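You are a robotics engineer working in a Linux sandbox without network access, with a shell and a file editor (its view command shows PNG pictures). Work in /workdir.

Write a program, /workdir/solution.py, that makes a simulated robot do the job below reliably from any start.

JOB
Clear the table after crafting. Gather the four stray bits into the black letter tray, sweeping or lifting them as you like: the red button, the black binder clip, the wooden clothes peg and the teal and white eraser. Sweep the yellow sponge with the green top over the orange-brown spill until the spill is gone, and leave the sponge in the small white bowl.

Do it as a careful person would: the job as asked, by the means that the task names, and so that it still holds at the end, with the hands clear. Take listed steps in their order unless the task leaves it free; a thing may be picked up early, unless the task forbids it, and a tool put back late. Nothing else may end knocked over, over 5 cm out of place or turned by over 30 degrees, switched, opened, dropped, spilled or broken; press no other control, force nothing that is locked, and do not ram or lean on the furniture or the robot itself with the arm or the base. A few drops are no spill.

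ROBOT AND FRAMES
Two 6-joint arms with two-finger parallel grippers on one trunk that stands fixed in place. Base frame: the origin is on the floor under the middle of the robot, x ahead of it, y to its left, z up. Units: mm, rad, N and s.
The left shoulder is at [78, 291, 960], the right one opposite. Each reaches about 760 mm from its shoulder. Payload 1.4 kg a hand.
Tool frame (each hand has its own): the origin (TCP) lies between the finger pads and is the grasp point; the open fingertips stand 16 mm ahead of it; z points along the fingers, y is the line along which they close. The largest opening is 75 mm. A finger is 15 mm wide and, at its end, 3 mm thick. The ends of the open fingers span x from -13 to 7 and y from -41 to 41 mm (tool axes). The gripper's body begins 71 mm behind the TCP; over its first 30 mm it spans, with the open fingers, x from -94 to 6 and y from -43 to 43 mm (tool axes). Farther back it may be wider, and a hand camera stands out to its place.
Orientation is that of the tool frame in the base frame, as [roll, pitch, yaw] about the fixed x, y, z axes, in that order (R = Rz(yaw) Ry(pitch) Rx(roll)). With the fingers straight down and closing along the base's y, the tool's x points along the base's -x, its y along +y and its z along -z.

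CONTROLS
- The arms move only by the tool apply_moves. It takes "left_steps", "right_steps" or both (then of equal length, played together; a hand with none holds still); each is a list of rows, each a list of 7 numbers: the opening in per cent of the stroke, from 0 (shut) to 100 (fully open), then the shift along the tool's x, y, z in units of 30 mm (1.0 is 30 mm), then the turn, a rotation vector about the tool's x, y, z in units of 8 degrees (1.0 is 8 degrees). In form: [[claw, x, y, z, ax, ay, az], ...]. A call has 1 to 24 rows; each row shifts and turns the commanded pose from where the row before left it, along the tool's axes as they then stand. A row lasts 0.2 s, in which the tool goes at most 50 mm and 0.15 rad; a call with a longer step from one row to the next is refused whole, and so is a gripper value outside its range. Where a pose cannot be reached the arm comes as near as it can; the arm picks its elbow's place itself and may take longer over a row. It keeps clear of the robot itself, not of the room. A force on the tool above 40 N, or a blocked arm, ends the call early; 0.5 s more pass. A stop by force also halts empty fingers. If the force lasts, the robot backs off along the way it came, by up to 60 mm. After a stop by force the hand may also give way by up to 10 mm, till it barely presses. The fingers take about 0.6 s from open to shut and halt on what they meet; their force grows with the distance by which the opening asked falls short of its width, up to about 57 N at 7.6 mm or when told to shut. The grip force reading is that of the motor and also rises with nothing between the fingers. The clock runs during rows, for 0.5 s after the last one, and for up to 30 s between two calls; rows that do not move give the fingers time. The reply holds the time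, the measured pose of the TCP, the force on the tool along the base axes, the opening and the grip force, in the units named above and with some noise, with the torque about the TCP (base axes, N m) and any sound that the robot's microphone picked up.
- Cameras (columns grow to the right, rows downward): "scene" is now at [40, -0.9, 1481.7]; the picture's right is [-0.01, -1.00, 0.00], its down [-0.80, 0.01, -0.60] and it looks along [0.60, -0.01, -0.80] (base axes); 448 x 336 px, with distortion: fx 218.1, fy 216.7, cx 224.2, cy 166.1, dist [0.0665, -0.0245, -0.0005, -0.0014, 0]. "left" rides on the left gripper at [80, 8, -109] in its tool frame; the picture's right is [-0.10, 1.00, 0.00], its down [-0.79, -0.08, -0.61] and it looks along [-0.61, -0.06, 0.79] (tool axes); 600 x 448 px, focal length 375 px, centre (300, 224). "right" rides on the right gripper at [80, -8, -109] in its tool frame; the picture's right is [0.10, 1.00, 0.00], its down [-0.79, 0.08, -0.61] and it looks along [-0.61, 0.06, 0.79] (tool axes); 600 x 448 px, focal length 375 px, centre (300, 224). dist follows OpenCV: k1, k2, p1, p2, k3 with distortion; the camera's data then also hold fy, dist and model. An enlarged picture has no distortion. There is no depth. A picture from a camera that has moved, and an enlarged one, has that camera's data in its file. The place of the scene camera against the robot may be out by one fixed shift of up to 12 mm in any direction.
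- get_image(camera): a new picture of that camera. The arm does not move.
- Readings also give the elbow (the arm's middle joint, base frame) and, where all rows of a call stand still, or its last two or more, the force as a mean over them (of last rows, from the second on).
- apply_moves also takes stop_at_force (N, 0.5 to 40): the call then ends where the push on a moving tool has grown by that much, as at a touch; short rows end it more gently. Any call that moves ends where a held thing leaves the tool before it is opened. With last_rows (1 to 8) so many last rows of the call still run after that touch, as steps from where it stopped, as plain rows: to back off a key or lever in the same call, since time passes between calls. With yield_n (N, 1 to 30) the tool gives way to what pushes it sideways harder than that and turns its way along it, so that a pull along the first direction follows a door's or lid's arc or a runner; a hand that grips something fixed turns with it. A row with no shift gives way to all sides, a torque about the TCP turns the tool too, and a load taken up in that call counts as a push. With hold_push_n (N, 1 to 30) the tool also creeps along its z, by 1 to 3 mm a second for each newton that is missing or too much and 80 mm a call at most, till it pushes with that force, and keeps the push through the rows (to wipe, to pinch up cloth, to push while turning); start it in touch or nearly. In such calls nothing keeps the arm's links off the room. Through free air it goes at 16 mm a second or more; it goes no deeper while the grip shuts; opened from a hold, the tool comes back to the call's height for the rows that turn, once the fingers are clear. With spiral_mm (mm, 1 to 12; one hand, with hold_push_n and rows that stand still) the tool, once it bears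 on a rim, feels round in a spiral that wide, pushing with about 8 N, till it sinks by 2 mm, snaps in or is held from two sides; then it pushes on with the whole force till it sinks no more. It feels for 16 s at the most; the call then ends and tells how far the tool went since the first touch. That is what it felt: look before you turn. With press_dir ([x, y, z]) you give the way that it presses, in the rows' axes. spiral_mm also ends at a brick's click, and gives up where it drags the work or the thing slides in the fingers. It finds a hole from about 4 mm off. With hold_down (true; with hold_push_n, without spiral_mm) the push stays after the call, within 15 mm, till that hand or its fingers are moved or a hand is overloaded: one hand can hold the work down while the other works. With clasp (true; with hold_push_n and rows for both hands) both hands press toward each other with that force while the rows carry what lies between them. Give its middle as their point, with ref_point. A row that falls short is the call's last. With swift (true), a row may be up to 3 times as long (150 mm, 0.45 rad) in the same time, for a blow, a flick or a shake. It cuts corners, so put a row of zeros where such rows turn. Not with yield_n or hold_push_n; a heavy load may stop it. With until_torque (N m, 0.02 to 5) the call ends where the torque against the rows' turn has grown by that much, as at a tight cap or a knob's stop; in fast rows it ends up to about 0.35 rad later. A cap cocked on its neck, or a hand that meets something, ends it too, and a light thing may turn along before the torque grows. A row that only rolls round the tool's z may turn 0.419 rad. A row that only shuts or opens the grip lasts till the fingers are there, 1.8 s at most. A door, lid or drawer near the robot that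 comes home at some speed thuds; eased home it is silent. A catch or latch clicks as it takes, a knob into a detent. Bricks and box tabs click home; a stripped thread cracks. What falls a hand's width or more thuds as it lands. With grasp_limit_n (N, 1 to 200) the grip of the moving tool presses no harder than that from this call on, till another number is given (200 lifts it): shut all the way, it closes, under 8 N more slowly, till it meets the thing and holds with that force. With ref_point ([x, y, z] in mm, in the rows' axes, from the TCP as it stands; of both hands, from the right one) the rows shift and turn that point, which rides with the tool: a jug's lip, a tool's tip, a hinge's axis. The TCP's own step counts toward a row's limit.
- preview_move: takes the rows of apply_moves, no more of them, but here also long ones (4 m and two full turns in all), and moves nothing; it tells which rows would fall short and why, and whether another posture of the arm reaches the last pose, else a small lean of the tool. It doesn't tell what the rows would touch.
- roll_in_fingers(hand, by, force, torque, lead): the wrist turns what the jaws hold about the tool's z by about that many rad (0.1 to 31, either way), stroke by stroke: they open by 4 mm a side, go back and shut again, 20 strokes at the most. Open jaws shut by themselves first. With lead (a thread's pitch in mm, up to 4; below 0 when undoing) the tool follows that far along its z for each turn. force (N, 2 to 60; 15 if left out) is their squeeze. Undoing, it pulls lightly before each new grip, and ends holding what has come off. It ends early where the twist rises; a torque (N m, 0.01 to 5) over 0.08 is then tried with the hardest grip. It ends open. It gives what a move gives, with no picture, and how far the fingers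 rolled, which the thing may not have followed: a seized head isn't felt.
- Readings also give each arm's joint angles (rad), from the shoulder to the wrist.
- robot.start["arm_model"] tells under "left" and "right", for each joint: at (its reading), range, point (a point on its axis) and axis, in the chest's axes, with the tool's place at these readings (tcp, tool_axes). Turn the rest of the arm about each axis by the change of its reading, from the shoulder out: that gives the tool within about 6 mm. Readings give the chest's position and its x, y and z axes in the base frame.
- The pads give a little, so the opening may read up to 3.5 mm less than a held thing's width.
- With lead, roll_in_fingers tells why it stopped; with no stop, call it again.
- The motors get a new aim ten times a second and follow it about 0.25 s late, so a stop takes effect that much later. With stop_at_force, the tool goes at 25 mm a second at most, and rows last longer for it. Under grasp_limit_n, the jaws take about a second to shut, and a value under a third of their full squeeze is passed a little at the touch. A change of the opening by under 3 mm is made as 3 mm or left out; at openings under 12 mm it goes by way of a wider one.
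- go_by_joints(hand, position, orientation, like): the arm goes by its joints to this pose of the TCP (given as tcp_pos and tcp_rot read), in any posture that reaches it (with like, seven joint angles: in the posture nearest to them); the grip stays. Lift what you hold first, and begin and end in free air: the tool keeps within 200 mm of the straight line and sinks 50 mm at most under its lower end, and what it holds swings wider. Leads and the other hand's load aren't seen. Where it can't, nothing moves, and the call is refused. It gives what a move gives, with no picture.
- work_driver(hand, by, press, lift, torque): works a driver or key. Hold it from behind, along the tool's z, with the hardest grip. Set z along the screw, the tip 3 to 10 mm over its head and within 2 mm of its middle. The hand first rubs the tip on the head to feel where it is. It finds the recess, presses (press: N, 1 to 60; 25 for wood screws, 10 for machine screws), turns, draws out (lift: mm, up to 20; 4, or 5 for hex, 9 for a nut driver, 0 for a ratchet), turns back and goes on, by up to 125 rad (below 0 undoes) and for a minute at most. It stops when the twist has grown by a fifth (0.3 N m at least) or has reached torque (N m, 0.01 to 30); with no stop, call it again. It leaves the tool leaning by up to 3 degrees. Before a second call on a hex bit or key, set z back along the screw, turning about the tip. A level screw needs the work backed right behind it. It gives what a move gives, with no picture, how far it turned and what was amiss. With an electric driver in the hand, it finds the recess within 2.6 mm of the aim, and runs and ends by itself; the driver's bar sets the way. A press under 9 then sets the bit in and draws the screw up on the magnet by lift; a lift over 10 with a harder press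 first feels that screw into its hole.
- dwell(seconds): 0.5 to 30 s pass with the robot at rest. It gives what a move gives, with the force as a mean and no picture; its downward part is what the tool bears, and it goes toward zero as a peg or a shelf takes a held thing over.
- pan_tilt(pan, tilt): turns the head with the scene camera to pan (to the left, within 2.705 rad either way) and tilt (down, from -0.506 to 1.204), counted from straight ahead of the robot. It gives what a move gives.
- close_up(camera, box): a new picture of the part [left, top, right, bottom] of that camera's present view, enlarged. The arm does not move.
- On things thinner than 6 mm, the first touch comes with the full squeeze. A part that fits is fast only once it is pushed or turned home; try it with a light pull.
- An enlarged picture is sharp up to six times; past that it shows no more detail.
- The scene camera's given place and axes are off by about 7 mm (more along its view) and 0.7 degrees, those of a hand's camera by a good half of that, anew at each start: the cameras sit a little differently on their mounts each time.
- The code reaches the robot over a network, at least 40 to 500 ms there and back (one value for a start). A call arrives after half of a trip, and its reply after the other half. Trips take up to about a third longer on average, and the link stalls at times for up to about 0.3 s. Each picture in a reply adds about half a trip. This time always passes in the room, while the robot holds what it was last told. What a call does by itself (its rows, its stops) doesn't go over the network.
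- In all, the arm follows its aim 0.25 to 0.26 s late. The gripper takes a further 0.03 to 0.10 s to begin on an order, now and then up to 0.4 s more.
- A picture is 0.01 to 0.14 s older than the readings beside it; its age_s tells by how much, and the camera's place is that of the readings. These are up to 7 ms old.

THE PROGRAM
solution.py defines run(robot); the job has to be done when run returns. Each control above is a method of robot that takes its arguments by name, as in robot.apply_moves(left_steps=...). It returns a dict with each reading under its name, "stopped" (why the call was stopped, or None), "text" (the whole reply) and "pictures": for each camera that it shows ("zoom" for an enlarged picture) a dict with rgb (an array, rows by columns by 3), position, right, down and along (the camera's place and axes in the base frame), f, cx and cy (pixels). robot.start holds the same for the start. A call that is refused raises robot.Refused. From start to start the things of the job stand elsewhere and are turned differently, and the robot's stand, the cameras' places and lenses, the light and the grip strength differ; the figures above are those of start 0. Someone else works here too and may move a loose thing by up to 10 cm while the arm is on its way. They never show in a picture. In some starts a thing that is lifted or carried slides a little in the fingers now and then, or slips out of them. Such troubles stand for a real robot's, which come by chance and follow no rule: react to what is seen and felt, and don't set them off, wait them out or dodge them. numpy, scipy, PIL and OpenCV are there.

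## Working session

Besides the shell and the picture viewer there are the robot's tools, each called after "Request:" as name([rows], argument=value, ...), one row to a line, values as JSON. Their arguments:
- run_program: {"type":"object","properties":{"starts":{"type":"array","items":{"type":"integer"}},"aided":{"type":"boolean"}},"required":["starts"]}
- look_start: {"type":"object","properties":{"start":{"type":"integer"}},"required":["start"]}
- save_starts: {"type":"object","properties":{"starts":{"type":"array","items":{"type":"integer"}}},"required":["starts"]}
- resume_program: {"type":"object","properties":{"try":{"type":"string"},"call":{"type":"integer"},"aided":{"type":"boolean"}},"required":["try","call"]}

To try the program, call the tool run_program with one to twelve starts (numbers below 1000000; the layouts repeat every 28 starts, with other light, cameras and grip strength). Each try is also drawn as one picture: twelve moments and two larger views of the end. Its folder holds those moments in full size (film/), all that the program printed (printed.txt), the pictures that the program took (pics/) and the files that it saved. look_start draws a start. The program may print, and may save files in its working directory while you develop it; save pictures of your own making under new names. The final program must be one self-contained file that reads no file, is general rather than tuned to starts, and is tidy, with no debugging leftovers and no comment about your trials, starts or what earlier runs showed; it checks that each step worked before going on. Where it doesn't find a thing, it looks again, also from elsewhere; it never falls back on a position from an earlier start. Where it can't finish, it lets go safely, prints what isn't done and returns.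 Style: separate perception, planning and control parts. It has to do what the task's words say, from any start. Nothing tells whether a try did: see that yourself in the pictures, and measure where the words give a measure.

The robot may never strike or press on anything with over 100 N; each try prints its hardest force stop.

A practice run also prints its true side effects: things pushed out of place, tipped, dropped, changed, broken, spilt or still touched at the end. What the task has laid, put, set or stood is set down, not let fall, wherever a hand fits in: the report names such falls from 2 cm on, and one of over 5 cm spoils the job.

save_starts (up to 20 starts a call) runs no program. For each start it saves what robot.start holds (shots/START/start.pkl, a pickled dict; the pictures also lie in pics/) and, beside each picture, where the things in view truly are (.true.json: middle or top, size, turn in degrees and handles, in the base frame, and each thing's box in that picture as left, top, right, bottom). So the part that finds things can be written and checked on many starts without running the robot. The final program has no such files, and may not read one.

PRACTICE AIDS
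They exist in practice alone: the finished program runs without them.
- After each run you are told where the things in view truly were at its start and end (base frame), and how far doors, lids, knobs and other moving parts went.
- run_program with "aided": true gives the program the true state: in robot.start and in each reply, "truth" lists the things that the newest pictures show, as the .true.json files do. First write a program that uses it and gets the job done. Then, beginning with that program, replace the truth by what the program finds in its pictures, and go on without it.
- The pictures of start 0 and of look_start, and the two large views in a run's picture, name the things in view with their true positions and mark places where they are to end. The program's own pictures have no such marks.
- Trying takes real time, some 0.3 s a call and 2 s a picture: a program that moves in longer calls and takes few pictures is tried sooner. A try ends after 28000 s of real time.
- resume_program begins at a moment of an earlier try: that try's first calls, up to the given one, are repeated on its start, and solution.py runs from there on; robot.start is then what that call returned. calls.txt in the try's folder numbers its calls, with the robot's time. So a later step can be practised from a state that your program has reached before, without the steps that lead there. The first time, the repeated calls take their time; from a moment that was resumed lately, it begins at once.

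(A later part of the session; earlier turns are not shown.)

```bash
cd /workdir/dev; cat p2_see.py
```

```text
# ======================================================================================
# Perception
# ======================================================================================

WORK_AREA = ((230.0, 800.0), (-640.0, 600.0))     # the part of the room that is searched
OUTLINE_WAYS = heading(np.arange(24) * np.pi / 12)[:, :2]
FINGERTIP_APEX = (4.8, 1.7)     # its x, and its y beyond the finger's inner face, as the hand camera sees it


def bounds(points, margin):
    return tuple((points[:, k].min() - margin, points[:, k].max() + margin) for k in (0, 1))


def around(thing, margin):
    return bounds(thing.to_base(thing.shape.body), margin)


def camera_pose(picture):
    return np.array(picture["position"]), square_up(np.c_[picture["right"], picture["down"], picture["along"]])


@dataclass(eq=False)
class View:
    """An undistorted picture, with the readings that tell where it was taken from."""
    source: str                    # "scene", "left" or "right"
    rgb: np.ndarray
    missing: np.ndarray            # where it has no picture
    focal: float
    centre: np.ndarray
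    read_pose: tuple               # of the camera, as reported
    joints: dict                   # readings of both arms
    gaps: dict

    def rays(self, pixels):
        """Camera-frame rays (z = 1) through these pixel indices."""
        flat = (np.asarray(pixels, float) + 0.5 - self.centre) / self.focal
        return np.concatenate([flat, np.ones(flat.shape[:-1] + (1,))], axis=-1)

    def pixels(self, in_camera):
        return self.focal * in_camera[..., :2] / np.maximum(in_camera[..., 2:], 10.0) + self.centre - 0.5

    def hull_mask(self, in_camera, grow=0):
        mask = np.zeros(self.rgb.shape[:2], np.uint8)
        if (in_camera[:, 2] > 10).any():
            hull = cv2.convexHull(np.round(self.pixels(in_camera)).astype(np.int32))
            cv2.fillConvexPoly(mask, hull, 1)
            if grow:
                cv2.polylines(mask, [hull], True, 1, 2 * grow)
        return mask > 0


def stitched(pictures):
    """Joins enlargements taken from one camera pose: the picture, its gaps, its focal length and centre."""
    focal = max(picture["f"] for picture in pictures)
    corners = np.array([(np.array(corner) - (p["cx"], p["cy"])) * focal / p["f"]
                        for p in pictures for corner in ((0, 0), p["rgb"].shape[1::-1])])
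    centre = -corners.min(axis=0)
    size = tuple(int(side) for side in np.ptp(corners, axis=0))
    total, weight = np.zeros(size[::-1] + (3,), np.float32), np.full(size[::-1], 1e-6, np.float32)
    for p in pictures:
        scale = focal / p["f"]
        warp = np.c_[scale * np.eye(2), centre - 0.5 + scale * (0.5 - np.array([p["cx"], p["cy"]]))]
        share = np.pad(np.ones(np.array(p["rgb"].shape[:2]) - 2, np.uint8), 1)
        share = cv2.warpAffine(cv2.distanceTransform(share, cv2.DIST_L2, 3) + 1e-3, warp, size)
        total += share[..., None] * cv2.warpAffine(p["rgb"], warp, size, borderMode=cv2.BORDER_REPLICATE)
        weight += share
    return total / weight[..., None], weight < 1e-4, focal, centre


def grown(mask, pixels):
    kernel = cv2.getStructuringElement(cv2.MORPH_ELLIPSE, (2 * pixels + 1,) * 2)
    return cv2.dilate(mask.astype(np.uint8), kernel) > 0


def relative_to_table(rgb, bare):
    """Divides a picture by a smooth fit of the table's own colour, which cancels light and cast."""
    rgb = cv2.GaussianBlur(rgb.astype(np.float32), (0, 0), 0.7) + 1.0
    rows, columns = np.mgrid[0:rgb.shape[0], 0:rgb.shape[1]].astype(np.float32)
    u, v = columns / rgb.shape[1] - 0.5, rows / rgb.shape[0] - 0.5
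    terms = np.stack([np.ones_like(u), u, v, u * u, u * v, v * v], axis=-1)
    if bare.sum() < 2000:
        bare = np.ones_like(bare)
    samples, sample_terms = np.log(rgb[bare][::23]), terms[bare][::23]
    light = samples.mean(axis=1)
    typical = np.median(samples[light > np.percentile(light, 80) - 0.5], axis=0)
    weights = np.zeros((6, 3))
    for _ in range(3):
        off = samples - typical - sample_terms @ weights
        plain = (np.ptp(off, axis=1) < 0.12) & (np.abs(off.mean(axis=1)) < 0.25)
        used = sample_terms[plain]
        weights = np.linalg.solve(used.T @ used + (1 + 0.002 * len(used)) * np.eye(6),
                                  used.T @ (samples[plain] - typical))
    return rgb / np.exp(typical + np.clip(terms @ weights, -0.4, 0.4)).astype(np.float32)


def colour_classes(relative, bit_pixels):
    """Masks by colour. Black is judged against the surroundings of patches up to `bit_pixels` wide.

    Since black borders on shadow, it comes in three depths.
    """
    light = relative.mean(axis=2)
    around = cv2.morphologyEx(light, cv2.MORPH_CLOSE, np.ones((bit_pixels, bit_pixels)))
    shade = np.where(np.ptp(relative, axis=2) < 0.13, light / np.minimum(around, 0.9), 1.0)
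    r, g, b = np.moveaxis(relative / (light[..., None] + 0.05), 2, 0)
    lit = light > 0.22
    return {
        "red": lit & (r - g > 0.4) & (g - b < 0.3 * (r - g)),
        "wood": lit & (r - b > 0.3) & (r - g > 0.05) & (g - b > 0.45 * (r - g)),
        "teal": lit & ((g + b) / 2 - r > np.where(light > 0.8, 0.15, 0.27)) & (b > g - 0.25),
        "sponge": (light > 0.12) & (g - b > 0.2) & (r - g < 0.42 * (g - b)),
        "white": (light > 1.17) & (np.abs(r - b) < 0.4) & (np.abs(r - g) < 0.2),
        "black": shade < 0.56, "deeper black": shade < 0.44, "deepest black": shade < 0.33,
        "dark": (light < 0.45) & (r - b < 0.9),
        "brown": lit & (r - b > 0.4) & (r - g > 0.36 * (r - b)) & (r - g < 0.75 * (r - b)),
    }


@dataclass(eq=False)
class Sighting:
    """The outline of a thing in one view, as its farthest extent in each of OUTLINE_WAYS."""
    view: View
    thing: Thing
    extents: np.ndarray
    trusted: np.ndarray       # False where something hides that end of the outline
    depth: float
    doubt: float              # about 1 for the worst fit that passes as this thing

    def shift_from(self, other):
        """About how far the outline has moved since another sighting from the same camera pose."""
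        shifts = np.abs(self.extents - other.extents)[self.trusted & other.trusted]
        return np.percentile(shifts, 70) * self.depth if len(shifts) else np.inf


def outline_extents(in_camera):
    return (in_camera[..., :2] / in_camera[..., 2:] @ OUTLINE_WAYS.T).max(axis=-2)


class Study:
    """Finds things in one view, given the camera's pose and what is known to be in the way."""

    def __init__(self, view, camera, table_edge, robot_mask, tray, slack):
        self.view, self.slack = view, slack
        self.position, self.axes = camera
        height, width = view.rgb.shape[:2]
        pixels = np.stack(np.meshgrid(np.arange(width), np.arange(height)), axis=-1)
        self.ground = self.on_plane(pixels, TABLE_Z)
        x, y = self.ground[..., 0], self.ground[..., 1]
        self.table = (x > table_edge) & (x < WORK_AREA[0][1]) & (y > WORK_AREA[1][0]) & (y < WORK_AREA[1][1])
        self.blind = np.pad(np.zeros((height - 2, width - 2), bool), 1, constant_values=True)
        self.blind |= robot_mask | view.missing
        self.tray = self.tray_floor = np.zeros_like(self.blind)
        if tray is not None:
            brim = self.on_plane(pixels, TABLE_Z + tray.shape.size[2])
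            self.tray_floor = np.maximum(tray.beside(self.ground), tray.beside(brim)) < -2 * WALL
            corners = self.to_camera(tray.to_base(tray.shape.coloured))
            self.tray = view.hull_mask(corners, grow=int(1 + view.focal * slack / 4))
        self.relative = relative_to_table(view.rgb, self.table & ~self.blind & ~self.tray)
        self.light = self.relative.mean(axis=2)
        self.classes = colour_classes(self.relative, int(50 * view.focal / (self.position[2] - TABLE_Z)) | 1)

    def to_camera(self, points):
        return (points - self.position) @ self.axes

    def on_plane(self, pixels, z):
        rays = self.view.rays(pixels) @ self.axes.T
        return self.position + rays * ((z - self.position[2]) / np.minimum(rays[..., 2:], -0.05))

    def sample(self, image, points):
        columns, rows = np.moveaxis(np.round(self.view.pixels(self.to_camera(points))).astype(int), -1, 0)
        return image[np.clip(rows, 0, image.shape[0] - 1), np.clip(columns, 0, image.shape[1] - 1)]

    def patches(self, mask, bridge, least=25):
        """Pixel lists of the connected patches of a mask, with gaps up to `bridge` mm closed."""
        distance = np.linalg.norm(self.ground[mask] - self.position, axis=1) if mask.any() else [300.0]
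        reach = max(1, round(bridge / 2 * self.view.focal / np.median(distance)))
        count, labels = cv2.connectedComponents(grown(mask, reach).astype(np.uint8))
        owner = labels[rows, columns]
        return [np.c_[columns, rows][owner == k] for k in np.nonzero(np.bincount(owner, minlength=count) >= least)[0]]

    def find(self, name, floor=TABLE_Z):
        """Sightings of a thing in all patches of its colour, however doubtful."""
        colour = SHAPES[name][0].colour
        beyond = {"clip": self.tray | ~self.table, "peg": self.tray | ~self.table, "button": self.tray,
                  "eraser": self.tray, "tray": ~self.table, "bowl": grown(self.classes["sponge"], 2)}
        hidden = self.blind | beyond.get(name, False)
        masks = [mask & ~hidden for label, mask in self.classes.items() if label.endswith(colour)]
        if name == "tray":
            masks = [cv2.morphologyEx(mask.astype(np.uint8), cv2.MORPH_OPEN, np.ones((2, 2))) > 0 for mask in masks]
        hidden = grown(hidden, 2)
        fits = [self.fit(Thing(name, shape, np.zeros(3), floor), patch, hidden)
                for mask in masks for patch in self.patches(mask, 3.0) for shape in SHAPES[name]]
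        return [fit for fit in fits if fit and (name not in BITS or self.stands_free(fit.thing))]

    def fit(self, thing, patch, hidden):
        """Fits a thing's shape to a patch: for every yaw the best position, then the best yaw."""
        shape = thing.shape
        reach = self.view.rays(patch)[:, :2] @ OUTLINE_WAYS.T
        extents = reach.max(axis=0) + 0.3 / self.view.focal
        at_end = reach > extents - 1.0 / self.view.focal
        trusted = ~(at_end & hidden[patch[:, 1], patch[:, 0], None]).any(axis=0)
        spot = self.on_plane(patch.mean(axis=0), thing.floor + shape.coloured[:, 2].mean())
        depth = self.to_camera(spot)[2]
        span = (extents[:12] + extents[12:]).max() * depth / np.linalg.norm(np.ptp(shape.coloured, axis=0))
        if trusted.sum() < 11 or not 0.4 < span < 1.5 or not self.table[tuple(patch.mean(axis=0).astype(int)[::-1])]:
            return None

        yaws = np.radians(np.arange(0.0, 360.0, 1.5))
        turned = turn_z(yaws).transpose(0, 2, 1)
        corners = shape.corners_seen_from(turned @ (self.position - spot)) @ turned
        feet = np.c_[spot[:2] - corners.mean(axis=1)[:, :2], np.full(len(yaws), thing.floor)]
        near = self.to_camera(spot + np.array([[0, 0, 0], [1, 0, 0], [0, 1, 0]]))
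        shifts = OUTLINE_WAYS @ (near[1:, :2] / near[1:, 2:] - near[0, :2] / near[0, 2]).T * depth
        radii = (extents + np.roll(extents, 12)) / 2 * depth
        slopes = np.c_[shifts, radii, np.ones(24)]      # by x, y, scale and a blurred rim
        priors = np.diag(2 / np.array([50.0, 50.0, self.slack, 0.6 * depth / self.view.focal]) ** 2)
        weights = np.tile(trusted.astype(float), (len(yaws), 1))
        for _ in range(4):
            misses = (extents - outline_extents(self.to_camera(corners + feet[:, None]))) * depth
            normal = np.einsum("yk,ki,kj->yij", weights, slopes, slopes) + priors
            steps = np.linalg.solve(normal, ((weights * misses) @ slopes)[..., None])[..., 0]
            feet[:, :2] += steps[:, :2]
            misses -= steps @ slopes.T
            weights = trusted / (1 + (misses / (0.7 + 0.01 * shape.size[0])) ** 2)
        misfits = np.abs(misses[:, trusted]).mean(axis=1) + 0.15 * np.abs(steps[:, 3])
        doubts = misfits / (0.9 + 0.02 * shape.size[0]) + 0.15 * (shape is not SHAPES[thing.name][0])
        if shape.marks is not None:
            doubts += self.lack_of_marks(shape, shape.marks @ turned + feet[:, None])
        best = np.argmin(doubts)
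        thing = replace(thing, place=np.r_[feet[best, :2], yaws[best]])
        return Sighting(self.view, thing, extents, trusted, depth, doubts[best])

    def stands_free(self, thing):
        """Whether bare table shows around a thing, as it does not around a part of something larger."""
        length, width, height = thing.shape.size
        ring = thing.to_base(prism(oblong(length / 2 + 12, width / 2 + 12, width / 2 + 12), 0.0, height))
        colours = self.sample(self.relative, ring)[~self.sample(self.blind | self.tray | ~self.table, ring)]
        light = colours.mean(axis=1)
        return np.sum((np.ptp(colours, axis=1) < 0.13) & (light > 0.55) & (light < 1.25)) > 0.5 * len(light)

    @cached_property
    def thin_lines(self):
        smooth = cv2.medianBlur(np.clip(self.light * 128, 0, 255).astype(np.uint8), 11) / 128
        lines = np.minimum(np.abs(self.light - smooth), 0.15) * ~(self.blind | self.classes["black"])
        return cv2.GaussianBlur(cv2.dilate(lines, np.ones((3, 3))), (0, 0), 1.0)

    def lack_of_marks(self, shape, marks):
        """For each trial pose, how little shows of the eraser's white end or of the clip's wires."""
        if shape.sleeve:
            return 0.25 * (1.3 - self.sample(self.light, marks).mean(axis=1))
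        return 5.0 * (0.08 - self.sample(self.thin_lines, marks).mean(axis=1))

    def find_rim(self, bowl):
        """The bowl near its last place, told by its bright rim alone, as when much of it is hidden; or None."""
        pitch, reach = 1.5, 75
        steps = pitch * np.arange(-reach - 42, reach + 43)
        grid = bowl.foot + np.stack(np.broadcast_arrays(steps[:, None], steps, bowl.shape.size[2] - 1.0), axis=-1)
        hidden = self.sample(self.blind | grown(self.classes["sponge"], 1), grid)
        light = np.where(hidden, np.nan, self.sample(np.minimum(self.light, 1.5), grid))

        def around_all(radius, way):
            row, column = np.round(42 + radius * way[:2] / pitch).astype(int)
            return light[row:row + 2 * reach + 1, column:column + 2 * reach + 1]

        votes = 0.0
        for way in heading(np.arange(48) * np.pi / 24):
            rim = np.fmax(around_all(52.5, way), around_all(54.0, way))
            votes += np.nan_to_num(np.clip((rim - around_all(58.0, way)) / 0.2, -1.0, 1.0) * (rim > 0.9)) / 48
        best = np.array(np.unravel_index(np.argmax(votes), votes.shape))
        return replace(bowl, place=bowl.place + np.r_[pitch * (best - reach), 0.0]) if votes.max() > 0.3 else None

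    def in_tray(self, name):
        """Whether a patch of a bit's colour, and of about its size, lies on the tray's floor."""
        shape = SHAPES[name][0]
        if shape.colour == "black":
            return False
        mask = self.classes[shape.colour] & self.tray_floor & ~self.blind
        for patch in self.patches(mask, 3.0):
            (_, sides, _) = cv2.minAreaRect(self.on_plane(patch, TABLE_Z)[:, :2].astype(np.float32))
            if 0.4 < max(sides) / shape.size[0] < 1.3 and min(sides) > 5.0:
                return True
        return False

    def sponge_in(self, bowl):
        """Whether the sponge's middle is seen over the bowl's middle, where it can only rest in the bowl."""
        patches = self.patches(self.classes["sponge"] & ~self.blind, 3.0, least=200)
        middles = [self.on_plane(patch.mean(axis=0), bowl.floor + bowl.shape.size[2] + 12.0) for patch in patches]
        return any(np.linalg.norm((middle - bowl.foot)[:2]) < 24.0 for middle in middles)

    def remains(self, spill):
        """The points in and around a spill's place that are still tinted, or None if it is not in view."""
        low, high = spill.min(axis=0) - 30.0, spill.max(axis=0) + 30.0
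        grid = np.stack(np.broadcast_arrays(np.arange(low[0], high[0], 2.0)[:, None],
                                            np.arange(low[1], high[1], 2.0), TABLE_Z), axis=-1)
        covered = grown(self.blind | self.tray | ~self.table, 3)
        if self.sample(covered, spill).mean() > 0.01:
            return None
        colours = self.sample(self.relative, grid)
        seen = (~self.sample(covered, grid) & (colours.mean(axis=2) > 0.45)).astype(np.float32)
        tints = (colours[..., 0] - colours[..., 2]) / colours.mean(axis=2)
        tints = cv2.GaussianBlur(tints * seen, (0, 0), 1.5) / (cv2.GaussianBlur(seen, (0, 0), 1.5) + 1e-6)
        tinted = (seen > 0) & (tints > np.percentile(tints[seen > 0], 40) + 0.035)
        return grid[cv2.morphologyEx(tinted.astype(np.uint8), cv2.MORPH_OPEN, np.ones((3, 3))) > 0]

    def stains(self, colour, things):
        """Patches of this colour on the open table, each as the points that it covers."""
        mask = self.classes[colour] & self.table & ~self.blind & ~self.tray
        for thing in things:
            mask &= ~self.view.hull_mask(self.to_camera(thing.to_base(thing.shape.body)), grow=3)
        return [self.on_plane(patch, TABLE_Z) for patch in self.patches(mask, 3.0, least=6)]

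    def front_edge(self):
        """x of the table's front edge: where the wooden floor gives way to the table."""
        across = np.arange(-450.0, 451.0, 15.0)
        ahead = np.arange(*WORK_AREA[0], 1.0)
        grid = np.stack(np.broadcast_arrays(ahead[:, None], across, TABLE_Z), axis=-1)
        bare = (np.abs(self.sample(self.relative, grid) - 1).max(axis=2) < 0.2).mean(axis=1)
        return ahead[np.argmax(bare > 0.6 * bare.max())]

    def fingertip(self, expected):
        """The pixel of a fingertip's apex near the expected one, if it stands out from the table."""
        half = round(0.075 * self.view.focal)
        left, top = np.round(expected).astype(int) - half
        window = self.light[max(top, 0):top + 2 * half, max(left, 0):left + 2 * half]
        if window.shape != (2 * half,) * 2:
            return None
        window = cv2.resize(window, None, fx=4, fy=4)
        background = window[:3 * half]
        dark = window < (np.median(background) + np.percentile(window, 10)) / 2
        count, labels = cv2.connectedComponents(dark.astype(np.uint8))
        if count < 2 or not dark[-1].any() or np.percentile(background, 30) < 0.6:
            return None
        rows, columns = np.nonzero(labels == np.bincount(labels[-1][dark[-1]]).argmax())
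        below = rows - rows.min()
        if rows.min() < 8 or np.ptp(columns[below < 1.2 * half]) > 3.0 * half:
            return None
        return np.array([columns[below < 0.25 * half].mean() + 0.5, rows.min()]) / 4 + (left - 0.5, top - 0.5)


@dataclass(eq=False)
class Landmark:
    """A thing that stayed in one place while it was seen from several sides."""
    thing: Thing
    sightings: list


class Calibration:
    """Least-squares estimate of the errors of both arms and all cameras, from all that was seen."""
    ARM_SPREAD = np.r_[np.radians([2.5] * 6), [15.0] * 3, [3.0] * 3, np.radians([0.5] * 3)]
    SPREAD = {"scene": np.r_[[9.0] * 3, np.radians([0.8] * 3)], "left": ARM_SPREAD, "right": ARM_SPREAD}

    def __init__(self, start):
        self.arms = {side: Kinematics(start, side) for side in SIDES}
        self.mounts = {}
        for side, arm in self.arms.items():
            position, axes = camera_pose(start["pictures"][side])
            self.mounts[side] = (arm.tool.T @ (position - arm.tcp), arm.tool.T @ axes)
        self.errors = {source: np.zeros(len(spread)) for source, spread in self.SPREAD.items()}
        self.settled = False
        self.landmarks = {side: [] for side in SIDES}
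        self.fingertips = {side: [] for side in SIDES}

    def start_over(self, side, landmarks):
        """Forgets what was learnt about one arm."""
        self.landmarks[side], self.fingertips[side] = landmarks, []
        self.errors[side] = np.zeros(len(self.ARM_SPREAD))
        self.arms[side].offsets, self.arms[side].shift = np.zeros(6), np.zeros(3)

    def joints_at_picture(self, side, picture, near):
        position, axes = camera_pose(picture)
        tool = axes @ self.mounts[side][1].T
        return self.arms[side].joints_of_reading((position - tool @ self.mounts[side][0], tool), near)

    def mount(self, side):
        """Pose of a hand's camera in its tool frame."""
        position, axes = self.mounts[side]
        return position + self.errors[side][9:12], axes @ turn(self.errors[side][12:])

    def from_tool(self, side, points):
        position, axes = self.mount(side)
        return (points - position) @ axes

    def cameras(self, source, views):
        if source == "scene":
            positions, axes = (np.array(part) for part in zip(*(view.read_pose for view in views)))
            return positions + self.errors[source][:3], axes @ turn(self.errors[source][3:])
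        positions, tools = self.arms[source].true_pose(np.array([view.joints[source] for view in views]))
        position, axes = self.mount(source)
        return positions + tools @ position, tools @ axes

    def camera(self, view):
        positions, axes = self.cameras(view.source, [view])
        return positions[0], axes[0]

    def solve(self):
        marks = self.landmarks["left"] + self.landmarks["right"]
        groups = {source: [(mark.thing, sighting) for mark in marks for sighting in mark.sightings
                           if sighting.view.source == source] for source in self.SPREAD}
        spread = np.concatenate(list(self.SPREAD.values()) + [(10.0, 10.0, 0.2)] * len(marks))
        first = np.concatenate(list(self.errors.values()) + [mark.thing.place for mark in marks])

        def misses(scaled):
            *errors, places = np.split(first + scaled * spread, np.cumsum([len(s) for s in self.SPREAD.values()]))
            self.errors = dict(zip(self.SPREAD, errors))
            for side, arm in self.arms.items():
                arm.offsets, arm.shift = self.errors[side][:6], self.errors[side][6:9]
            for mark, place in zip(marks, places.reshape(-1, 3)):
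                mark.thing.place = place
            parts = [self.errors[source] / self.SPREAD[source] for source in self.SPREAD] + [0.01 * scaled]
            parts += [self.outline_misses(source, group) for source, group in groups.items() if group]
            return np.concatenate(parts + [self.fingertip_misses(side) for side in SIDES if self.fingertips[side]])

        misses(least_squares(misses, np.zeros(len(first)), max_nfev=25, ftol=1e-4).x)

    def outline_misses(self, source, group):
        """Outlines against the shapes; single bad extents, and bad sightings as a whole, count less."""
        rows = []
        for (thing, sighting), position, axes in zip(group, *self.cameras(source, [s.view for _, s in group])):
            in_camera = (thing.corners_seen_from(position) - position) @ axes
            spread = 0.6 + 1.2 * sighting.depth / sighting.view.focal + 0.008 * thing.shape.size[0]
            off = (outline_extents(in_camera) - sighting.extents) * in_camera[0, 2] / spread
            rows.append((off - 0.5 * off[sighting.trusted].mean()) * sighting.trusted)
        rows = np.array(rows)
        rows /= (1 + (rows / 1.5) ** 2) ** 0.25
        size = (rows ** 2).mean(axis=1, keepdims=True) + 1e-9
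        return (rows * np.sqrt(np.log1p(size) / size)).ravel()

    def fingertip_misses(self, side):
        """Fingertips must project to where they were seen."""
        points, rays = (np.array(part) for part in zip(*self.fingertips[side]))
        in_camera = self.from_tool(side, points)
        return np.arcsinh((in_camera - rays * in_camera[:, 2:])[:, :2].ravel() / 0.5)


class Observer:
    """Keeps the newest known place of each thing on the table."""

    def __init__(self, start):
        self.calibration = Calibration(start)
        self.things = {}
        self.table_edge = WORK_AREA[0][0]

    def study(self, view):
        sure = self.calibration.settled or view.source == "scene"
        camera = self.calibration.camera(view)
        return Study(view, camera, self.table_edge, self.robot_mask(view, camera, 0.01 if sure else 0.035),
                     self.things.get("tray"), 0.02 if sure else 0.1)

    def robot_mask(self, view, camera, margin):
        """The part of a view that the robot's own hands and arms cover."""
        cube = prism(mirrored([(45.0, 45.0), (-45.0, 45.0)]), -45.0, 45.0)
        solids = []
        for side in SIDES if view.source == "scene" else (view.source,):
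            arm = self.calibration.arms[side]
            position, tool = arm.true_pose(view.joints[side])
            parts = [finger_corners(view.gaps[side], -1), finger_corners(view.gaps[side], 1), HAND_BODY]
            if view.source == "scene":
                parts.append(HAND_CAMERA)
                joints = arm.skeleton(view.joints[side])
                solids += [np.r_[a + cube, b + cube] for a, b in zip(joints, joints[1:])]
            solids += [part @ tool.T + position for part in parts]
        grow = round(view.focal * margin)
        return np.any([view.hull_mask((solid - camera[0]) @ camera[1], grow) for solid in solids], axis=0)

    def note_table(self, view):
        """Records the table's front edge and the tray, which all further study of a view builds on."""
        self.table_edge = WORK_AREA[0][0]
        self.table_edge = self.study(view).front_edge()
        self.note(self.study(view), ["tray"])

    def note_bearings(self, study, landmarks):
        """Refines the calibration by a hand camera's view of its own fingertips and of landmarks."""
        side, gap = study.view.source, study.view.gaps[study.view.source]
        for finger in (-1, 1):
            point = np.array([FINGERTIP_APEX[0], finger * (gap / 2 + FINGERTIP_APEX[1]), TIP])
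            pixel = study.fingertip(study.view.pixels(self.calibration.from_tool(side, point)))
            if pixel is not None:
                self.calibration.fingertips[side].append((point, study.view.rays(pixel)))
        for name, landmark in landmarks.items():
            sighting = self.sight(study, name)
            if sighting and sighting.trusted.sum() >= 18:
                landmark.sightings.append(sighting)
        self.calibration.solve()

    def sight(self, study, name):
        """The likeliest sighting of a thing: a good fit, wholly in view, near its last place."""
        def moved(sighting):
            return np.linalg.norm(sighting.thing.foot - self.things[name].foot) if name in self.things else 100.0
        sightings = study.find(name)
        if name == "sponge" and "bowl" in self.things:
            bowl = self.things["bowl"]
            on_bowl = study.find(name, floor=bowl.floor + bowl.shape.size[2] - WALL)
            sightings = ([s for s in sightings if bowl.beside(s.thing.foot) > 0.0]
                         + [s for s in on_bowl if bowl.beside(s.thing.foot) < 0.0])
        sightings = [s for s in sightings if s.doubt < (1.5 if moved(s) < 25.0 else 1.0)]
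        return min(sightings, key=lambda s: s.doubt + 0.03 * np.sum(~s.trusted) + moved(s) / 300, default=None)

    def note(self, study, names, least_trusted=11):
        """Records the places of those of these things that the view shows, and returns their sightings."""
        sightings = {name: self.sight(study, name) for name in names}
        sightings = {name: s for name, s in sightings.items() if s and s.trusted.sum() >= least_trusted}
        self.things.update({name: sighting.thing for name, sighting in sightings.items()})
        return sightings

    def note_bowl(self, study):
        """Follows the bowl by its rim; false if it is not near its last place."""
        bowl = study.find_rim(self.things["bowl"]) if "bowl" in self.things else None
        if bowl is not None:
            self.things["bowl"] = bowl
        return bowl is not None

    def find_spill(self, study):
        """The points of the largest brown puddle that is no part of a known thing, or None."""
        stains = [stain for stain in study.stains("brown", self.things.values())
                  if 25 < np.ptp(stain[:, :2], axis=0).min() and np.ptp(stain, axis=0).max() < 140]
        return max(stains, key=len, default=None)
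```

```bash
cd /workdir/dev; cat p3_plan.py p4_move.py
```

```text
# ======================================================================================
# Planning
# ======================================================================================

HOVER = 95.0                # lifted by this much, fingers and held things clear the tray's walls
SKIM = 25.0                 # the sponge is lifted by this much between strokes
SIGHT_LINE = np.array([-0.37, 0.0, 0.93])      # from a hand's camera past its fingertips, in tool axes
CAMERA_ON_TOOL = np.array([80.0, 0.0, -110.0])


def raised(pose, height):
    return pose[0] + UP * height, pose[1]


def placed(points, pose):
    """Tool-frame points in the base frame, for one pose or many."""
    return points @ pose[1].swapaxes(-1, -2) + pose[0][..., None, :]


def combinations(*choices):
    return [grid.ravel() for grid in np.meshgrid(*choices, indexing="ij")]


def leaning_out(arm, point, angles):
    """Turns that swing downward fingers away from the shoulder, which lets the arm reach farther."""
    return turn(-np.multiply.outer(angles, heading(arm.azimuth(point) + np.pi / 2)))


def tip_corners(gap):
    corners = np.r_[finger_corners(gap, -1), finger_corners(gap, 1)]
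    return corners[corners[:, 2] == TIP]


def hovering(pose):
    """The pose above or below this one at which the fingertips are at the height for travelling."""
    return raised(pose, TABLE_Z + HOVER - pose[0][2] - TIP * pose[1][2, 2])


def parking_pose(side):
    """Beside the robot, out of the head's view of the table."""
    outward = 1.0 if side == "left" else -1.0
    return np.array([200.0, outward * 570.0, TABLE_Z + 210.0]), turn_z(outward * 0.5) @ DOWN


def hand_points(gap):
    """Points on the underside of the hand, in the tool frame; closest together near the fingertips."""
    points = [HAND_BODY[HAND_BODY[:, 2] > -100], HAND_CAMERA[HAND_CAMERA[:, 2] > -100]]
    points = [part[np.unique(np.round(part / 20), axis=0, return_index=True)[1]] for part in points]
    for side in (-1, 1):
        tip, root = finger_corners(gap, side)[:8].reshape(2, 2, 2, 3)
        for share in (0.0, 0.06, 0.13, 0.22, 0.33, 0.45, 0.6, 0.8, 1.0):
            heel, edge = tip + share * (root - tip)
            points += list(np.linspace(heel, edge, 2 + int(7 * share)))
    return np.concatenate(points)


def clearance(points, obstacles):
    """Least distance of each set of points to the obstacles."""
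    return np.min([np.full(points.shape[:-2], 100.0)] + [o.distance(points).min(axis=-1) for o in obstacles], axis=0)


def best_in_reach(arm, poses, scores, heights=(0.0, HOVER)):
    """Index of the best-scoring pose that the arm reaches at all these heights above it, or None."""
    order = np.argsort(-scores)[:np.sum(np.isfinite(scores))]
    for batch in np.array_split(order, len(order) // 300 + 1) if len(order) else ():
        worth = scores[batch].copy()
        for height in heights:
            joints, reached = arm.reach(raised((poses[0][batch], poses[1][batch]), height))
            worth = np.where(reached, worth - 3.0 * np.maximum(0.9 - joints[:, 2], 0.0), -np.inf)
        if np.isfinite(worth.max()):
            return batch[np.argmax(worth)]
    return None


def plan_view(arm, point, swivel, distance):
    """A pose from which the hand's camera sees a point, with the hand turned by `swivel` from the arm's line."""
    leans, swivels = combinations(np.arange(0.0, 0.9, 0.07), swivel * np.array([1.0, 0.7, 0.4]))
    rotations = leaning_out(arm, point, leans) @ turn_z(arm.azimuth(point) + swivels) @ DOWN
    positions = point - rotations @ (CAMERA_ON_TOOL + distance * SIGHT_LINE)
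    lowest = placed(hand_points(STROKE), (positions, rotations))[..., 2].min(axis=1)
    positions[:, 2] += np.maximum(TABLE_Z + HOVER + 5.0 - lowest, 0.0)
    best = best_in_reach(arm, (positions, rotations), -8.0 * leans - 3.0 * np.abs(swivels - swivel), heights=(0.0,))
    return None if best is None else (positions[best], rotations[best])


def search_points(side):
    """Points that together show one half of the table, also where the tray hides it from the head."""
    outward = 1.0 if side == "left" else -1.0
    return [np.array([x, outward * y, TABLE_Z])
            for x, y in ((420, 420), (400, 190), (470, 20), (590, 190), (700, 60), (640, 380))]


@dataclass(frozen=True)
class Grip:
    """How a thing may be taken."""
    offsets: tuple      # places for the pads along its length, the best first
    ways: int           # number of evenly spread hand yaws that suit it
    openings: tuple     # the widest is best
    widest: float       # fingers that hold it properly are no farther apart
    most_roll: float    # sideways lean of the hand at which both fingers still meet it
    force: float
    tips: float = 0.0   # height of the fingertips above the table
    shut_to: float = 0.0


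GRIPS = {
    "button": Grip((0.0,), 24, (40.0, 32.0), 26.0, 0.0, 20.0),
    "clip": Grip((9.0,), 2, (46.0, 36.0), 31.0, 0.35, 15.0),
    "peg": Grip((4.0, 14.0, -6.0, 22.0), 2, (36.0, 26.0), 22.0, 0.3, 15.0),
    "eraser": Grip((0.0, -10.0, 10.0), 2, (46.0, 34.0), 28.0, 0.25, 20.0),
    "sponge": Grip((0.0,), 2, (STROKE,), 66.0, 0.15, 9.0, tips=9.0, shut_to=24.0),
}
HAND_TURNS = np.linspace(-np.pi, np.pi, 24, endpoint=False)


@dataclass(eq=False)
class Grasp:
    thing: Thing
    pose: tuple
    opening: float
    room: float

    def is_like(self, other):
        return (self.opening == other.opening and np.linalg.norm(self.pose[0] - other.pose[0]) < 14.0
                and np.linalg.norm(turn_vector(self.pose[1].T @ other.pose[1])) < 0.2)

    def carried_to(self, feet, turns, tilt=np.eye(3)):
        """Tool poses that set the held thing on these points, turned by these angles and then tilted."""
        rotations = tilt @ turn_z(turns)
        return feet + rotations @ (self.pose[0] - self.thing.foot), rotations @ self.pose[1]

    def thing_at(self, pose):
        """The held thing, with the tool at this pose."""
        rotation = pose[1] @ self.pose[1].T
        foot = pose[0] + rotation @ (self.thing.foot - self.pose[0])
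        return replace(self.thing, place=np.r_[foot[:2], self.thing.yaw + turn_vector(rotation)[2]], floor=foot[2])

    def points(self):
        """The undersides of the hand and of the held thing, in the tool frame."""
        underside = self.thing.to_base(self.thing.shape.body[:24])
        return np.r_[hand_points(self.opening), (underside - self.pose[0]) @ self.pose[1]]


def plan_grasp(arm, thing, obstacles, like=None, bound_for=()):
    """The grasp with most room and least lean, or None.

    Given tool axes `like`, it prefers a hand turned alike. Given points `bound_for`, it prefers a lean
    with which the arm can also hold the thing upright there, turned in many ways.
    """
    grip = GRIPS[thing.name]
    pitches, rolls = combinations(np.linspace(-0.7, 0.7, 15), np.unique(np.linspace(-1, 1, 9) * grip.most_roll))
    leans = DOWN @ turn(np.outer(pitches, (0, 1, 0))) @ turn(np.outer(rolls, (1, 0, 0)))
    merits = -9.0 * np.abs(pitches) - 16.0 * np.abs(rolls)
    for point in bound_for:
        turned = turn_z(HAND_TURNS)[:, None] @ leans
        merits += 4.0 * np.sqrt(np.minimum(arm.reach((point - TIP * turned[..., 2], turned))[1].sum(axis=0), 5))

    offsets, yaws, lean, openings = combinations(
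        grip.offsets, thing.yaw + np.arange(grip.ways) * 2 * np.pi / grip.ways, np.arange(len(leans)), grip.openings)
    rotations = turn_z(yaws) @ leans[lean]
    pads = np.array([0.5, 0.0, TIP - min(thing.shape.size[2] / 2, 10.0)])
    positions = thing.to_base(np.outer(offsets, (1, 0, 0))) - rotations @ pads
    rooms = np.zeros(len(yaws))
    for opening in grip.openings:
        these = openings == opening
        tips = placed(tip_corners(opening), (positions[these], rotations[these]))[..., 2].min(axis=1)
        positions[these, 2] += thing.floor + grip.tips - tips
        points = placed(hand_points(opening), (positions[these], rotations[these]))
        rooms[these] = np.where(points[..., 2].min(axis=1) < thing.floor - 0.1, -100.0, clearance(points, obstacles))
    scores = (np.minimum(rooms, 14.0) + 2.0 * np.minimum(rooms, 5.0) + merits[lean]
              - 0.15 * np.abs(offsets - grip.offsets[0]) + 0.4 * openings)
    if like is not None:
        scores -= 12.0 * np.linalg.norm(turn_vector(like.T @ rotations), axis=1)
    best = best_in_reach(arm, (positions, rotations), np.where(rooms > -2.0, scores, -np.inf))
    return None if best is None else Grasp(thing, (positions[best], rotations[best]), openings[best], rooms[best])


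def plan_hover(arm, grasp):
    """A pose high over a grasp, turned alike, from which the camera sees the whole thing."""
    position, rotation = raised(grasp.pose, HOVER)
    to_thing, way = grasp.thing.middle - position - rotation @ CAMERA_ON_TOOL, rotation @ SIGHT_LINE
    aside = to_thing - way * to_thing[2] / way[2]
    poses = [(position + share * aside, rotation) for share in (1.0, 0.5)]
    return next((pose for pose in poses if arm.reach(pose)[1]), (position, rotation))


def plan_tray_place(arm, grasp, tray, gathered):
    """A tool pose that sets the held bit well inside the tray, apart from the bits already there."""
    along, across, turns = combinations(np.linspace(-90, 90, 10), np.linspace(-60, 60, 7), HAND_TURNS)
    feet = tray.to_base(np.c_[along, across, np.full(len(along), WALL)])
    for tilt in leaning_out(arm, tray.foot, np.arange(0.0, 0.65, 0.15)):
        poses = grasp.carried_to(feet, turns, tilt)
        poses[0][:, 2] += feet[:, 2] - placed(grasp.points(), poses)[..., 2].min(axis=1)
        points = placed(grasp.points(), poses)
        rooms = np.minimum(tray.distance(points, from_inside=True).min(axis=1), clearance(points, gathered) + 5.0)
        scores = (np.minimum(rooms, 30.0) - 1.5 * np.abs(turns) - 0.04 * np.abs(along)
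                  - 0.02 * np.linalg.norm(feet - grasp.thing.foot, axis=1))
        best = best_in_reach(arm, poses, np.where(rooms > 10.0, scores, -np.inf))
        if best is not None:
            return poses[0][best], poses[1][best]
    return None


def tray_goals(arm, tray):
    """A point over the near part of the tray, which a bit has to be brought to."""
    return [] if tray is None else [tray.foot - 45.0 * heading(arm.azimuth(tray.foot)) + UP * HOVER]


def sponge_goals(arm, stain, bowl):
    """The farthest points that the sponge has to be brought to."""
    goals = [] if bowl is None else [bowl.foot + UP * HOVER]
    if stain is not None and len(stain):
        middle = stain.mean(axis=0)
        goals.append(middle + 45.0 * heading(arm.azimuth(middle)) + UP * SKIM)
    return goals


def plan_strokes(arm, grasp, stain, obstacles, table_edge):
    """Pairs of tool poses between which the held sponge passes over all points of a stain.

    The strokes run away from the shoulder where they can, because the soft wrist drags less that way.
    """
    length, width, _ = grasp.thing.shape.size
    outward = heading(arm.azimuth(stain.mean(axis=0)))
    options = []
    for hand_turn, endways, lead_in, lead_out in zip(*combinations(HAND_TURNS, (0, 1), (1, 0.3, -0.4), (1, 0.3, -0.4))):
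        way = heading(grasp.thing.yaw + hand_turn + (0.0 if endways else np.pi / 2))
        way *= 1.0 if way @ outward > 0 else -1.0
        across = np.cross(UP, way)
        depth, breadth = (length, width) if endways else (width, length)
        along, beside = stain @ way, stain @ across
        spread = max(np.ptp(beside) - 0.7 * breadth, 8.0)
        lanes = (beside.min() + beside.max()) / 2 + spread * np.linspace(-0.5, 0.5, 2 + int(spread / (0.6 * breadth)))
        first = along.min() - lead_in * depth / 2
        last = max(along.max() + lead_out * depth / 2, first + 30.0)
        feet = lanes[:, None, None] * across + np.linspace(first, last, 4)[:, None] * way + UP * TABLE_Z
        poses = grasp.carried_to(feet, hand_turn)
        room = clearance(placed(grasp.points(), poses), obstacles).min()
        if room > 4.0 and feet[..., 0].min() > table_edge + 15.0:
            score = (min(room, 25.0) + 3.0 * (lead_in + lead_out) + 5.0 * (way @ outward) - 4.0 * endways
                     - 0.7 * abs(hand_turn))
            options.append((score, poses[0][:, [0, -1]], poses[1]))
    for _, ends, rotation in sorted(options, key=lambda option: -option[0]):
        trial = np.r_[ends, ends + UP * SKIM, ends[:, [0, 0]] + UP * HOVER].reshape(-1, 3)
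        if arm.reach((trial, np.broadcast_to(rotation, (len(trial), 3, 3))))[1].all():
            return [((start, rotation), (end, rotation)) for start, end in ends]
    return None


def plan_asides(arm, grasp, spill):
    """Tool poses that hold the sponge over the table, out of the head's line of sight to the spill."""
    middle = spill.mean(axis=0)
    for outward in np.sign(middle[1]) * np.array([210.0, 280.0]):
        ahead, turns = combinations(np.array([0.0, -40.0, -80.0]), HAND_TURNS)
        poses = grasp.carried_to(middle + np.c_[ahead, np.full((len(ahead), 2), (outward, HOVER))], turns)
        best = best_in_reach(arm, poses, 0.05 * ahead - np.abs(turns), heights=(0.0,))
        if best is not None:
            yield poses[0][best], poses[1][best]


def plan_bowl_place(arm, grasp, bowl, obstacles):
    """A tool pose that holds the sponge in the bowl's mouth, as level as the arm's reach allows."""
    turns, tilts = combinations(HAND_TURNS, np.arange(0.0, 0.5, 0.06))
    mouth = bowl.foot + UP * bowl.shape.size[2]
    poses = grasp.carried_to(mouth, turns, leaning_out(arm, mouth, tilts))
    rooms = clearance(placed(grasp.points(), raised(poses, -20.0)), obstacles)
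    best = best_in_reach(arm, poses, np.minimum(rooms, 15.0) - 30.0 * tilts - 0.5 * np.abs(turns), (-15.0, 45.0))
    return None if best is None else (poses[0][best], poses[1][best])


# ======================================================================================
# Control
# ======================================================================================


class Setback(Exception):
    """A step did not work."""


class Arm:
    """Moves one arm to true poses. Each move starts from the measured pose, so it takes up earlier errors."""
    ROW_SHIFT, ROW_TURN, MOST_ROWS = 30.0, np.radians(8.0), 24
    RUN_UP = np.array([0.014, 0.035, 0.03, -0.025, 0.01, 0.018])     # more than each joint's play
    CREEP = 3.5                                                      # mm a row when feeling for a touch

    def __init__(self, robot, readings, side, kinematics):
        self.robot, self.readings, self.side, self.kinematics = robot, readings, side, kinematics
        self.claw = 100.0
        self.opened = STROKE        # the gap that the fingers were last opened to
        self.grip = None            # while a thing is carried

    @property
    def read_pose(self):
        return (np.array(self.readings[f"{self.side}_tcp_pos"]),
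                Rotation.from_euler("xyz", self.readings[f"{self.side}_tcp_rot"]).as_matrix())

    @property
    def joints(self):
        near = np.array(self.readings[f"{self.side}_joint angles"])[Kinematics.USED]
        return self.kinematics.joints_of_reading(self.read_pose, near)

    @property
    def pose(self):
        return self.kinematics.true_pose(self.joints)

    @property
    def gap(self):
        return self.readings[f"{self.side}_finger_gap"]

    @property
    def holds(self):
        """Whether something keeps the fingers from closing as far as they are told."""
        if self.grip is None:
            return False
        pressing = self.readings[f"{self.side}_grip_force"] > 3.0
        return self.gap > self.grip.shut_to + 2.0 or (self.grip.shut_to > 0.0 and pressing)

    def play(self, steps, **options):
        """Plays rows of six numbers each. The gap, not the robot's alarm, decides whether a thing is lost."""
        for first in range(0, len(steps), self.MOST_ROWS):
            rows = [[self.claw, *map(float, step)] for step in steps[first:first + self.MOST_ROWS]]
            try:
                self.readings.update(self.robot.apply_moves(**{f"{self.side}_steps": rows}, **options))
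            except self.robot.Refused as refusal:
                raise Setback(f"a move was refused ({refusal})") from refusal
            stopped = self.readings["stopped"]
            if self.grip is not None and not self.holds:
                self.grip = None
                raise Setback("it has slipped from the fingers")
            if stopped and "left the tool" not in stopped:
                raise Setback(f"the {self.side} arm was {stopped}")
            if stopped:
                return

    def joints_for(self, pose):
        joints, reached = self.kinematics.reach(pose, within=12.0)
        if not reached:
            raise Setback("a pose is out of reach")
        return joints

    def steps(self, start, goal, pace):
        """Rows for a straight line between two postures, easing in and out; the wrist turns as its joints do."""
        line = self.kinematics.read_pose(goal)[0] - self.kinematics.read_pose(start)[0]
        for count in range(1, 200):
            shares = (1 - np.cos(np.linspace(0, np.pi, count + 1)))[:, None] / 2
            rotations = self.kinematics.read_pose(start + shares * (goal - start))[1]
            shifts = np.einsum("nij,ni->nj", rotations[:-1], np.diff(shares, axis=0) * line)
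            turns = turn_vector(rotations[:-1].transpose(0, 2, 1) @ rotations[1:])
            if np.linalg.norm(shifts, axis=1).max() <= pace and np.linalg.norm(turns, axis=1).max() <= 0.14:
                break
        return np.c_[shifts / self.ROW_SHIFT, turns / self.ROW_TURN]

    def off(self, pose):
        return np.linalg.norm(self.pose[0] - pose[0])

    def go(self, pose, pace=45.0, within=8.0):
        goal = self.joints_for(pose)
        for _ in range(5):
            self.play(self.steps(self.joints, goal, pace))
            if self.off(pose) < within and not self.readings["stopped"]:
                return
        if self.off(pose) > 20.0:
            raise Setback(f"the {self.side} arm does not get where it is sent")

    def settle(self, pose, within=1.5):
        """Comes down to a pose exactly. Every joint arrives from one side, so its friction lags alike each time."""
        goal = self.joints_for(pose)
        for _ in range(4):
            self.play(np.r_[self.steps(self.joints, goal - self.RUN_UP, 20.0), np.zeros((1, 6)),
                            self.steps(goal - self.RUN_UP, goal, 10.0)])
            if self.off(pose) < within:
                return

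    def slide(self, shift, pace, **options):
        """Shifts the commanded pose without correcting it, as is right while contact bends the wrist."""
        count = int(np.ceil(np.linalg.norm(shift) / pace))
        step = np.r_[self.pose[1].T @ shift / (count * self.ROW_SHIFT), np.zeros(3)]
        self.play(np.tile(step, (count, 1)), **options)

    def rise_to(self, height):
        for _ in range(5):
            missing = height - self.pose[0][2]
            if missing < 4.0:
                return
            self.slide(UP * missing, 15.0)

    def pressing(self, force):
        return {"hold_push_n": force, "press_dir": [float(part) for part in -self.pose[1].T @ UP]}

    def touch_down(self, force, expected, lowest):
        """Creeps down till the tool bears on something, or till the TCP is at `lowest`; returns its height."""
        for _ in range(20):
            height = self.pose[0][2]
            rows = int(np.clip((height - expected) / self.CREEP, 4, self.MOST_ROWS))
            self.play(np.zeros((rows, 6)), **self.pressing(force))
            if height - self.pose[0][2] < 1.2 or self.pose[0][2] < lowest:
                break
        return self.pose[0][2]

    def open_to(self, gap):
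        self.opened, self.grip = min(float(gap), STROKE), None
        self.claw = 100.0 * self.opened / STROKE
        self.play(np.zeros((1, 6)))

    def shut(self, grip):
        """Closes the fingers with a grip's force; true if they hold something of the right width."""
        self.claw = 100.0 * grip.shut_to / STROKE
        self.play(np.zeros((1, 6)), grasp_limit_n=grip.force)
        self.play(np.zeros((2, 6)))
        self.grip = grip
        if not self.holds or self.gap > grip.widest:
            self.grip = None
        return self.holds


class Cameras:
    """Takes pictures and hands them on as views, together with the arms' readings."""
    HEAD_TILT = 1.0

    def __init__(self, robot, readings, arms, calibration):
        self.robot, self.arms, self.calibration = robot, arms, calibration
        readings.update(robot.pan_tilt(pan=0.0, tilt=self.HEAD_TILT))
        self.overview = robot.get_image(camera="scene")["pictures"]["scene"]

    def view(self, source, picture, rgb, missing, focal, centre):
        joints = {side: arm.joints for side, arm in self.arms.items()}
        if source in joints:
            joints[source] = self.calibration.joints_at_picture(source, picture, joints[source])
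        gaps = {side: arm.gap for side, arm in self.arms.items()}
        return View(source, rgb, missing, focal, np.array(centre), camera_pose(picture), joints, gaps)

    def from_hand(self, side):
        picture = self.robot.get_image(camera=side)["pictures"][side]
        missing = np.zeros(picture["rgb"].shape[:2], bool)
        return self.view(side, picture, picture["rgb"], missing, picture["f"], (picture["cx"], picture["cy"]))

    def from_head(self, area, tiles=1):
        """An enlarged view of the table between the bounds ((x, x), (y, y)), made of tiles side by side."""
        overview = self.overview
        position, axes = camera_pose(overview)
        corners = (np.array([(x, y, TABLE_Z) for x in area[0] for y in area[1]]) - position) @ axes
        pixels = overview["f"] * corners[:, :2] / corners[:, 2:] + (overview["cx"], overview["cy"])
        (left, top), (right, bottom) = np.clip([pixels.min(axis=0), pixels.max(axis=0)], 3,
                                               np.array(overview["rgb"].shape[1::-1]) - 3)
        cuts = np.linspace(left, right, tiles + 1)
        boxes = [[int(a - 3), int(top), int(b + 3), int(bottom)] for a, b in zip(cuts, cuts[1:])]
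        pictures = [self.robot.close_up(camera="scene", box=box)["pictures"]["zoom"] for box in boxes]
        return self.view("scene", pictures[0], *stitched(pictures))
```

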